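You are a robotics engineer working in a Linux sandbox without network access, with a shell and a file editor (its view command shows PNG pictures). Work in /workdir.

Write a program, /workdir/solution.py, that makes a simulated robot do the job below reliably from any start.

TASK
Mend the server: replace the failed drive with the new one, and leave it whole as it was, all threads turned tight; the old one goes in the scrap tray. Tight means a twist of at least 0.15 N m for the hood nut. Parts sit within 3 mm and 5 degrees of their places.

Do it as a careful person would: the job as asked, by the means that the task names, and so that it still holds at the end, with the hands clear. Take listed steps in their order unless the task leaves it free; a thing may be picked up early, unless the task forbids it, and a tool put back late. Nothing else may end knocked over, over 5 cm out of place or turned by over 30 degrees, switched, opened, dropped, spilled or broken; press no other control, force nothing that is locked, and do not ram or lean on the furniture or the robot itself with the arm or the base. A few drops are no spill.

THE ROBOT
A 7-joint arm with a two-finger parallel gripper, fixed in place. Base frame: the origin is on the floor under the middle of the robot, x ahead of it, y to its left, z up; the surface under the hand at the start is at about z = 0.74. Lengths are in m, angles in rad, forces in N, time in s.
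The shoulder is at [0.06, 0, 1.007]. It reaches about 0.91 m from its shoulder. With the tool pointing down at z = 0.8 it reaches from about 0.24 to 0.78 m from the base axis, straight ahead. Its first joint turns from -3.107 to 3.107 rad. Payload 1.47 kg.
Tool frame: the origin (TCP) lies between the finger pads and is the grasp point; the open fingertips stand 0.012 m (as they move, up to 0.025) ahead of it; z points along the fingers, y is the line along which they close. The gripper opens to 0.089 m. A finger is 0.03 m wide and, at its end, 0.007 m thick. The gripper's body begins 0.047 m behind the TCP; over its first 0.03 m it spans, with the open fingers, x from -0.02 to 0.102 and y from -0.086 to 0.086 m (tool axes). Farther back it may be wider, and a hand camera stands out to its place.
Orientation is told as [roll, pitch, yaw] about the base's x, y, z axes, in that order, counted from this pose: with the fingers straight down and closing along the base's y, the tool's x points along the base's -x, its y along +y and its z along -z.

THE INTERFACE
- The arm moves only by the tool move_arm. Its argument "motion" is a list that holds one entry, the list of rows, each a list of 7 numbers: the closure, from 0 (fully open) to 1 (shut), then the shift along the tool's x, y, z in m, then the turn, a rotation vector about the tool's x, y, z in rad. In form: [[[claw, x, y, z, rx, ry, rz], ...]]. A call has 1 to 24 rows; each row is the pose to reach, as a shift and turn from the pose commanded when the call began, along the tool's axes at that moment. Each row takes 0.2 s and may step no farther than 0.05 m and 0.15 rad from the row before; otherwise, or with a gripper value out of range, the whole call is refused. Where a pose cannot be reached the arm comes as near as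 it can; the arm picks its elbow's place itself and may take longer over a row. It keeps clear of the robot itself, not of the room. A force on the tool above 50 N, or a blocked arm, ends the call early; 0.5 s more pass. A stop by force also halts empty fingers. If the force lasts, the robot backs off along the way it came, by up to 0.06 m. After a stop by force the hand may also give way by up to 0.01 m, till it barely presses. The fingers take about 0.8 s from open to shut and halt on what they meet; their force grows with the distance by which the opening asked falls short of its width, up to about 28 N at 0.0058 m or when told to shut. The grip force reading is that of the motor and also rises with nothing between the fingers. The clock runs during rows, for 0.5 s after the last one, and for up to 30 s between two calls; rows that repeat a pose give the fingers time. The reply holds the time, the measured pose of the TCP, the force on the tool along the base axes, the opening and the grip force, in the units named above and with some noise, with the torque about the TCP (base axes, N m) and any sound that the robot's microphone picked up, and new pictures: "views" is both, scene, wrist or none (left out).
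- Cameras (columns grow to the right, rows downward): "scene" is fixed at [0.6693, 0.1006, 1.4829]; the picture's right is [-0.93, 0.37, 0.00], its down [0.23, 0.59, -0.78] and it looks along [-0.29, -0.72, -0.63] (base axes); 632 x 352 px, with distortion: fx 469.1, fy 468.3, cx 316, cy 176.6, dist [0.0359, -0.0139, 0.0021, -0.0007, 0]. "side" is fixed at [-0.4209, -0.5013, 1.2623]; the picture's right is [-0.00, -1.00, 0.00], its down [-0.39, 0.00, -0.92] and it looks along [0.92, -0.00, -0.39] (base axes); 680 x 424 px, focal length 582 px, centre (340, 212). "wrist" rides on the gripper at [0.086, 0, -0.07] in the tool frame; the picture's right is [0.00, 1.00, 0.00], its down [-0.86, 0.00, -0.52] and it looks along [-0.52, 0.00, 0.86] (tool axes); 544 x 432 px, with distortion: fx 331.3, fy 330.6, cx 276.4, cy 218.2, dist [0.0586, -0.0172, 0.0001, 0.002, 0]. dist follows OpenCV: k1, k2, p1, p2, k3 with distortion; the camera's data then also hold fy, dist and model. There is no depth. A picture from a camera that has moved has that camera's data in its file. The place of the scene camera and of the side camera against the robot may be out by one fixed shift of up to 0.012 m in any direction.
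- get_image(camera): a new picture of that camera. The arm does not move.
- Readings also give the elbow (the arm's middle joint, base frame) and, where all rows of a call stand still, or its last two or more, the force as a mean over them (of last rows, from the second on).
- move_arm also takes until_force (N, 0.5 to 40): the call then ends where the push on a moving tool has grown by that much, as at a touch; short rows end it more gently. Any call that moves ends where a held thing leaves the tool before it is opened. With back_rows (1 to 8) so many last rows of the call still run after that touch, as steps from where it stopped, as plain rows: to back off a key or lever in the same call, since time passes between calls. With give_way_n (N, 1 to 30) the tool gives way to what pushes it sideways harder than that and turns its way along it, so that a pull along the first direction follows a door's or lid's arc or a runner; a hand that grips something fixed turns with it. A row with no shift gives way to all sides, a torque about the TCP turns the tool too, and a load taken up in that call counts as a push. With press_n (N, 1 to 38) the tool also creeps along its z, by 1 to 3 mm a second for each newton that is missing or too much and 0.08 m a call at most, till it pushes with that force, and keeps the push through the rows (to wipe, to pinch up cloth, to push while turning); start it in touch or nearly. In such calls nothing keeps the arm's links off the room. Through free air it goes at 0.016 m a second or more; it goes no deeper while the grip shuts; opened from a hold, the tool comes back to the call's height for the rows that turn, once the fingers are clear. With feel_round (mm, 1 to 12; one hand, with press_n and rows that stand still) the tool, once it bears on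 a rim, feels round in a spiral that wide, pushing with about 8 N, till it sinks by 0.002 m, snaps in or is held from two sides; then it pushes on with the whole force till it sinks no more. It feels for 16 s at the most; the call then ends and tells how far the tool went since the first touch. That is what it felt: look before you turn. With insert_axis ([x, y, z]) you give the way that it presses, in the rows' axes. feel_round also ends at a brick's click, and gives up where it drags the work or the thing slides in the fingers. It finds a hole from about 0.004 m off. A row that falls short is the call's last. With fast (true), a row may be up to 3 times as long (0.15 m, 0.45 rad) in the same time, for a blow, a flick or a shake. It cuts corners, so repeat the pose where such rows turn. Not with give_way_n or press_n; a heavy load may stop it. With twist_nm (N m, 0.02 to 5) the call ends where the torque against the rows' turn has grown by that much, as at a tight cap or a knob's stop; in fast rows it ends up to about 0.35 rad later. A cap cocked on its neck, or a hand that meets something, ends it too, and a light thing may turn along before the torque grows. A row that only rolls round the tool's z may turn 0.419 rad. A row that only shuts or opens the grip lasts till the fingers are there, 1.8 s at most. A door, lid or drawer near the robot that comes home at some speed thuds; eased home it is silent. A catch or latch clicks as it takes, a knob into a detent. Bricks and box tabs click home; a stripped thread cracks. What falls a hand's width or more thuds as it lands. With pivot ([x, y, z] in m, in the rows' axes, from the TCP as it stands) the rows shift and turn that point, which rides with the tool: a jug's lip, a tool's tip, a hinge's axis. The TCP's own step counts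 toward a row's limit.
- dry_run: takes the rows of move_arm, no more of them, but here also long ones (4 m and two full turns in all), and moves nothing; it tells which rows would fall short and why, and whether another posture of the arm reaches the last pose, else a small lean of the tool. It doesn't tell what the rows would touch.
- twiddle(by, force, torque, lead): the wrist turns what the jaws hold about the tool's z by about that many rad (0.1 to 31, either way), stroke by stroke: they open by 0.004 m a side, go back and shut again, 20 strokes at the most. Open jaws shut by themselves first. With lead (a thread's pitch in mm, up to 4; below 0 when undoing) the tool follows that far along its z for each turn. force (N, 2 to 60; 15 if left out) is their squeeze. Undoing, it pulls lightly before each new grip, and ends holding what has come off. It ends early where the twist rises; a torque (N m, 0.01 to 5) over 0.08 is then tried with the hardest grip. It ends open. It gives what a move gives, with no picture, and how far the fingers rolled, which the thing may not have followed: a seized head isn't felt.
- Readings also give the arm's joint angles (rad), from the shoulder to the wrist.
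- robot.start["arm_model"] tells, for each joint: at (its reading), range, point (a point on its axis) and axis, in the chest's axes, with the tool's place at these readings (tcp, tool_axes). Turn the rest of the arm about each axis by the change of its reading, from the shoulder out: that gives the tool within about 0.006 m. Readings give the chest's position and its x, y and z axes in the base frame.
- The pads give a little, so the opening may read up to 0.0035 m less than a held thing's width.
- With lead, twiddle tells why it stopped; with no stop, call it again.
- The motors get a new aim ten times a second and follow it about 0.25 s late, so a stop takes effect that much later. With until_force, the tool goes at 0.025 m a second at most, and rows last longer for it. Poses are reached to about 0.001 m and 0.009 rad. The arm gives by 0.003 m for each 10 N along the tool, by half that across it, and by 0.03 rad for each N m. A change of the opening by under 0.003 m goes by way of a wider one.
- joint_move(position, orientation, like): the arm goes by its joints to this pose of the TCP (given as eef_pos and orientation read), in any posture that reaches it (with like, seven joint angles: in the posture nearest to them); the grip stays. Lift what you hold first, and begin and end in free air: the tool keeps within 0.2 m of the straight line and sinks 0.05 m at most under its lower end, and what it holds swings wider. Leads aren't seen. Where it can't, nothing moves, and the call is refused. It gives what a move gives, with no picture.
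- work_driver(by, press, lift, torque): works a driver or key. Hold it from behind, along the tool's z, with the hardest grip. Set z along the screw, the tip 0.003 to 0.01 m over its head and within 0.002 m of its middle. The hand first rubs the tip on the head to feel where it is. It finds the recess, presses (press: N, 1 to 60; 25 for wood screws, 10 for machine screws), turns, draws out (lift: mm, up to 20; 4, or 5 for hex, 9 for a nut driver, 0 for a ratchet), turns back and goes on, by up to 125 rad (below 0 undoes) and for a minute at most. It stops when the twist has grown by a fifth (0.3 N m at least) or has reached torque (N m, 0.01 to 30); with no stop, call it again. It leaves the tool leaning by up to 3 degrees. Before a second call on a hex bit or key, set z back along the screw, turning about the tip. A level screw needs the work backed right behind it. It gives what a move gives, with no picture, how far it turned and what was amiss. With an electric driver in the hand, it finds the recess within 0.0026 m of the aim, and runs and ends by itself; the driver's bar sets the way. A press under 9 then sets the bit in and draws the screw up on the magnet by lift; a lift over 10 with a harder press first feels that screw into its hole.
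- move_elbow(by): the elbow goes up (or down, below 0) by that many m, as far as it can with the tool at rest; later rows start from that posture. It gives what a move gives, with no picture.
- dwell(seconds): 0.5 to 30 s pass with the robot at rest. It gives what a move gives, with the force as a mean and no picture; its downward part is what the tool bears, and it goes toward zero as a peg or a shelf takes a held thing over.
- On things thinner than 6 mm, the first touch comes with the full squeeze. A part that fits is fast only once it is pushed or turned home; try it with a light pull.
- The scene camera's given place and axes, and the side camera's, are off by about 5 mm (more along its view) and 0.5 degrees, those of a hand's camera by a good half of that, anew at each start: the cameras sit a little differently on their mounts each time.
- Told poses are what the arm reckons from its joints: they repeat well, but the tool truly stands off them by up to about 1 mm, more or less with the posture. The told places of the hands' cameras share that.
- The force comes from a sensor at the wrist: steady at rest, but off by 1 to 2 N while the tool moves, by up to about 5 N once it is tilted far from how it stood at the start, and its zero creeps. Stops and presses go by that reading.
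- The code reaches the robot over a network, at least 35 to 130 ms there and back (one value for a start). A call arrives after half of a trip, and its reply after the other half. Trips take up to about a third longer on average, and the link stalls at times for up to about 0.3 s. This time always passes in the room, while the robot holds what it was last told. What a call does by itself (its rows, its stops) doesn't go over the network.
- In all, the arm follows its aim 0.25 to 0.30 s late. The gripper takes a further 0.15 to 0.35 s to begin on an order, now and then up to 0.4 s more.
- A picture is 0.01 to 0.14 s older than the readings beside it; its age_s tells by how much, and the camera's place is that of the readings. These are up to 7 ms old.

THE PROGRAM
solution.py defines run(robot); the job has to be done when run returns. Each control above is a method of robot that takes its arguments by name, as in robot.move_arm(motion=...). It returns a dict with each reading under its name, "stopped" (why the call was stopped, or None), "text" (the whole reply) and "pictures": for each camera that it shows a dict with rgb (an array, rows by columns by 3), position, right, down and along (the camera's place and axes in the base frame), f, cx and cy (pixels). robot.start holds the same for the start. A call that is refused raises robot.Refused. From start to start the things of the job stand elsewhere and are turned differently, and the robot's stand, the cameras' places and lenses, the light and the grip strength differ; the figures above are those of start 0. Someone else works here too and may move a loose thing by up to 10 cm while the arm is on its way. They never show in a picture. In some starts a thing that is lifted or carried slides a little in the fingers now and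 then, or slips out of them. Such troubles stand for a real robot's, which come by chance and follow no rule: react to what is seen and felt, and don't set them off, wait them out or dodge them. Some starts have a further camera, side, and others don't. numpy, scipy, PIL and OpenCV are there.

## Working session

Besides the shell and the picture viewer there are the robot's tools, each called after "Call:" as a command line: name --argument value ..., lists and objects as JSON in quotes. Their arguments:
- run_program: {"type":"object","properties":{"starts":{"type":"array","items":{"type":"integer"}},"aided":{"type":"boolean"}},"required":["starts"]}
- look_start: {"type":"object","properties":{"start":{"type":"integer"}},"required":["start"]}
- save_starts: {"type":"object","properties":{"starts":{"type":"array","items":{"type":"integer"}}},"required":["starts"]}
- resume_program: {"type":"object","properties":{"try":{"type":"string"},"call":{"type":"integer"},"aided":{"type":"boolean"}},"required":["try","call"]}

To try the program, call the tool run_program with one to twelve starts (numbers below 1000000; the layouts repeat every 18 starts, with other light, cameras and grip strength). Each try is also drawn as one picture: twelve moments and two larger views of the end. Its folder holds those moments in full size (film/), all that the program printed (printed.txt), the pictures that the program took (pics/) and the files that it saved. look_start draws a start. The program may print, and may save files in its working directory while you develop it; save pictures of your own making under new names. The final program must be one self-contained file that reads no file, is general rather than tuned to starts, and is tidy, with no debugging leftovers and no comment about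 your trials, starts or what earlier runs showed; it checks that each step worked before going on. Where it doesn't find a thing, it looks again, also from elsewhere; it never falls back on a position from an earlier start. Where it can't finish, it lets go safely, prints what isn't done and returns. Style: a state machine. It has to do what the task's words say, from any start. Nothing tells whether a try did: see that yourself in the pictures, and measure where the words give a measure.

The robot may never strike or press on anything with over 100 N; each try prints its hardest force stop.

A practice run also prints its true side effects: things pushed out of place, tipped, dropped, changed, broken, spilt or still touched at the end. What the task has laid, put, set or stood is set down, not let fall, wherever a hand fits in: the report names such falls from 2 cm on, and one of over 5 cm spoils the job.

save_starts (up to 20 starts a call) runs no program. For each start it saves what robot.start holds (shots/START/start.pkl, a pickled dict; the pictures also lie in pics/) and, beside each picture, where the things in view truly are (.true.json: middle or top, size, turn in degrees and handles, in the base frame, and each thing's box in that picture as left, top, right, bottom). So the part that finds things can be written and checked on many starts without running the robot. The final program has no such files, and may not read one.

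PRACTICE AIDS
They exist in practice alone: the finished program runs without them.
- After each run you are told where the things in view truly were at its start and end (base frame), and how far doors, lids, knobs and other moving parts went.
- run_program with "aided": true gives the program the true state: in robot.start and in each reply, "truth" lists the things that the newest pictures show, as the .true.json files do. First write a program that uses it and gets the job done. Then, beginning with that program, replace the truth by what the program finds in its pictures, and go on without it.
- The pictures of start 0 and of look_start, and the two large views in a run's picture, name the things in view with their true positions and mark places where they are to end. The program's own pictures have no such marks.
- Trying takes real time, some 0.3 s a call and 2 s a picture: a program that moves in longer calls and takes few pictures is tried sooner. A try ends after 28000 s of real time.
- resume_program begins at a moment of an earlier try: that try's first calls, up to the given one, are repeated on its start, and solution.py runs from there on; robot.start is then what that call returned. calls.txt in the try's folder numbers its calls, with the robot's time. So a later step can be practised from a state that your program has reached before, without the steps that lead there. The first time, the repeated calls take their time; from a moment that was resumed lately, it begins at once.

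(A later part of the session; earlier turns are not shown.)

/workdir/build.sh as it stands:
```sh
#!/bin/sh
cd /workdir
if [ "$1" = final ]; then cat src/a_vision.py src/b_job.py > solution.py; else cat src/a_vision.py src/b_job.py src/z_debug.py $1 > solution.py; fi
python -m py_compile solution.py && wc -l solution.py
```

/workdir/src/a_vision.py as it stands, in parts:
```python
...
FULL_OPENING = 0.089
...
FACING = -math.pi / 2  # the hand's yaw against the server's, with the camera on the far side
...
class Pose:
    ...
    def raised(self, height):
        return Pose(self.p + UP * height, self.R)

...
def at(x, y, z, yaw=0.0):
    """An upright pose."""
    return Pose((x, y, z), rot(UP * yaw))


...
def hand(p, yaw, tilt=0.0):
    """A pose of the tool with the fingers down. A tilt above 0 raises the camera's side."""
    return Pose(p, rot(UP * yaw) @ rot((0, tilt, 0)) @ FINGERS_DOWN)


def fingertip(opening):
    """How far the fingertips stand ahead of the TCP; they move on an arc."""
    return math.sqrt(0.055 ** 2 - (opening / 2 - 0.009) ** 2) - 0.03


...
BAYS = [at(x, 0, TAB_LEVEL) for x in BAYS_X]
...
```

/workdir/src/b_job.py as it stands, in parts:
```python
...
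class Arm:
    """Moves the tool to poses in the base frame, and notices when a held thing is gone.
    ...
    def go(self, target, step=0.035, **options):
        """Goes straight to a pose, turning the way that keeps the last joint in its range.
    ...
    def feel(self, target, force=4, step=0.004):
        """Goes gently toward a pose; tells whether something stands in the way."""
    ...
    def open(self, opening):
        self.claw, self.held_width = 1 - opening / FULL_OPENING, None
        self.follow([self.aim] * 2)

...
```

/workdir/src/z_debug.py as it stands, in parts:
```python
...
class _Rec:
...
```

```bash
cd /workdir && cat > tmp/exp_pull.py <<'EOF'
def run(robot):
    r=_Rec(robot); arm=Arm(r); arm.claw=1-arm.opening/FULL_OPENING
    S=at(0.4772,-0.4770,0.890,math.radians(-135)); arm.open(0.0)
    for rep in range(2):
      for bay in BAYS:
        n=len(_REC); press=S@bay@hand((0,0,fingertip(0)),FACING)
        arm.go(press.raised(0.02)); arm.feel(press.raised(0.004)); arm.go(press.raised(-0.008),0.001,until_force=10); h=arm.pose.p[2]-press.p[2]; arm.go(press.raised(0.02))
        print(bay.p[0],'%.1f'%(h*1000),[x[2].get('heard') for x in _REC[n:]],end=' | ')
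      print()
    print(list(_REC[-1][2]))
EOF
./build.sh tmp/exp_pull.py; for f in runs/0{13,18,20,21,23}_*/log.txt; do awk -v f=$f '/^==/{s=$2} /heard: [a-z, ]*(pop|snap)/{match($0,/heard: [a-z, ]*/); print s, substr($0,RSTART+7,RLENGTH-7)}' $f; done | sort | uniq -c
```

```text
1699 solution.py
      1 fit_hood pop
      3 insert_new_drive pop
     11 insert_new_drive pop, pop
     32 insert_new_drive snap
      1 insert_new_drive snap, pop
      1 lift_hood pop
      1 lift_hood snap
      1 park_hood pop, pop
     39 pull_old_drive pop
      1 pull_old_drive snap
      1 set_part_right pop, pop, pop
```

Call:
resume_program --try "023_start204" --call 125 --aided true

```text
start 204: the program ran to its end; ended at 459 s after 33 calls; force stops 0; side effects: none; picture: runs/026_start204/film.png
truly, at the start (base frame, m): server hood middle [0.477, -0.477, 0.879], turned -135.0 degrees; drive middle [0.385, -0.625, 0.81], turned -135.0 degrees; hood nut middle [0.434, -0.519, 0.899], turned -135.0 degrees; scrap tray top [0.222, -0.632, 0.752], turned -45.0 degrees
truly, at the end (base frame, m): server hood middle [0.619, -0.307, 0.779], turned -135.0 degrees; drive middle [0.519, -0.434, 0.822], turned -135.0 degrees; drive middle [0.499, -0.455, 0.822], turned -135.0 degrees; drive middle [0.478, -0.475, 0.822], turned -135.0 degrees; drive middle [0.458, -0.496, 0.822], turned -135.0 degrees; hood nut middle [0.3, -0.513, 0.757], turned 166.0 degrees; failed drive middle [0.224, -0.633, 0.76], turned 166.0 degrees; scrap tray top [0.222, -0.632, 0.752], turned -45.0 degrees; server middle [0.477, -0.477, 0.825], turned -135.0 degrees; brown work board middle [0.462, -0.463, 0.761], turned -135.0 degrees; scrap tray middle [0.222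, -0.632, 0.762], turned -45.0 degrees; leaflet middle [0.747, -0.698, 0.873], turned -137.0 degrees
-0.06 0.8 [None, None, None, None] | -0.031 0.6 [None, None, 'snap', None] | -0.002 0.5 [None, None, None, None] | 0.027 0.4 [None, None, 'snap', None] | 
-0.06 0.6 [None, None, None, None] | -0.031 0.5 [None, None, None, None] | -0.002 0.5 [None, None, None, None] | 0.027 0.4 [None, None, None, None] | 
['stopped', 'text', 't', 'eef_pos', 'orientation', 'force', 'moment', 'opening', 'gripper_force', 'joint angles', 'elbow', "joints allow a turn about the tool's z of", 'chest position', 'chest axes', 'truth', 'pictures']
```

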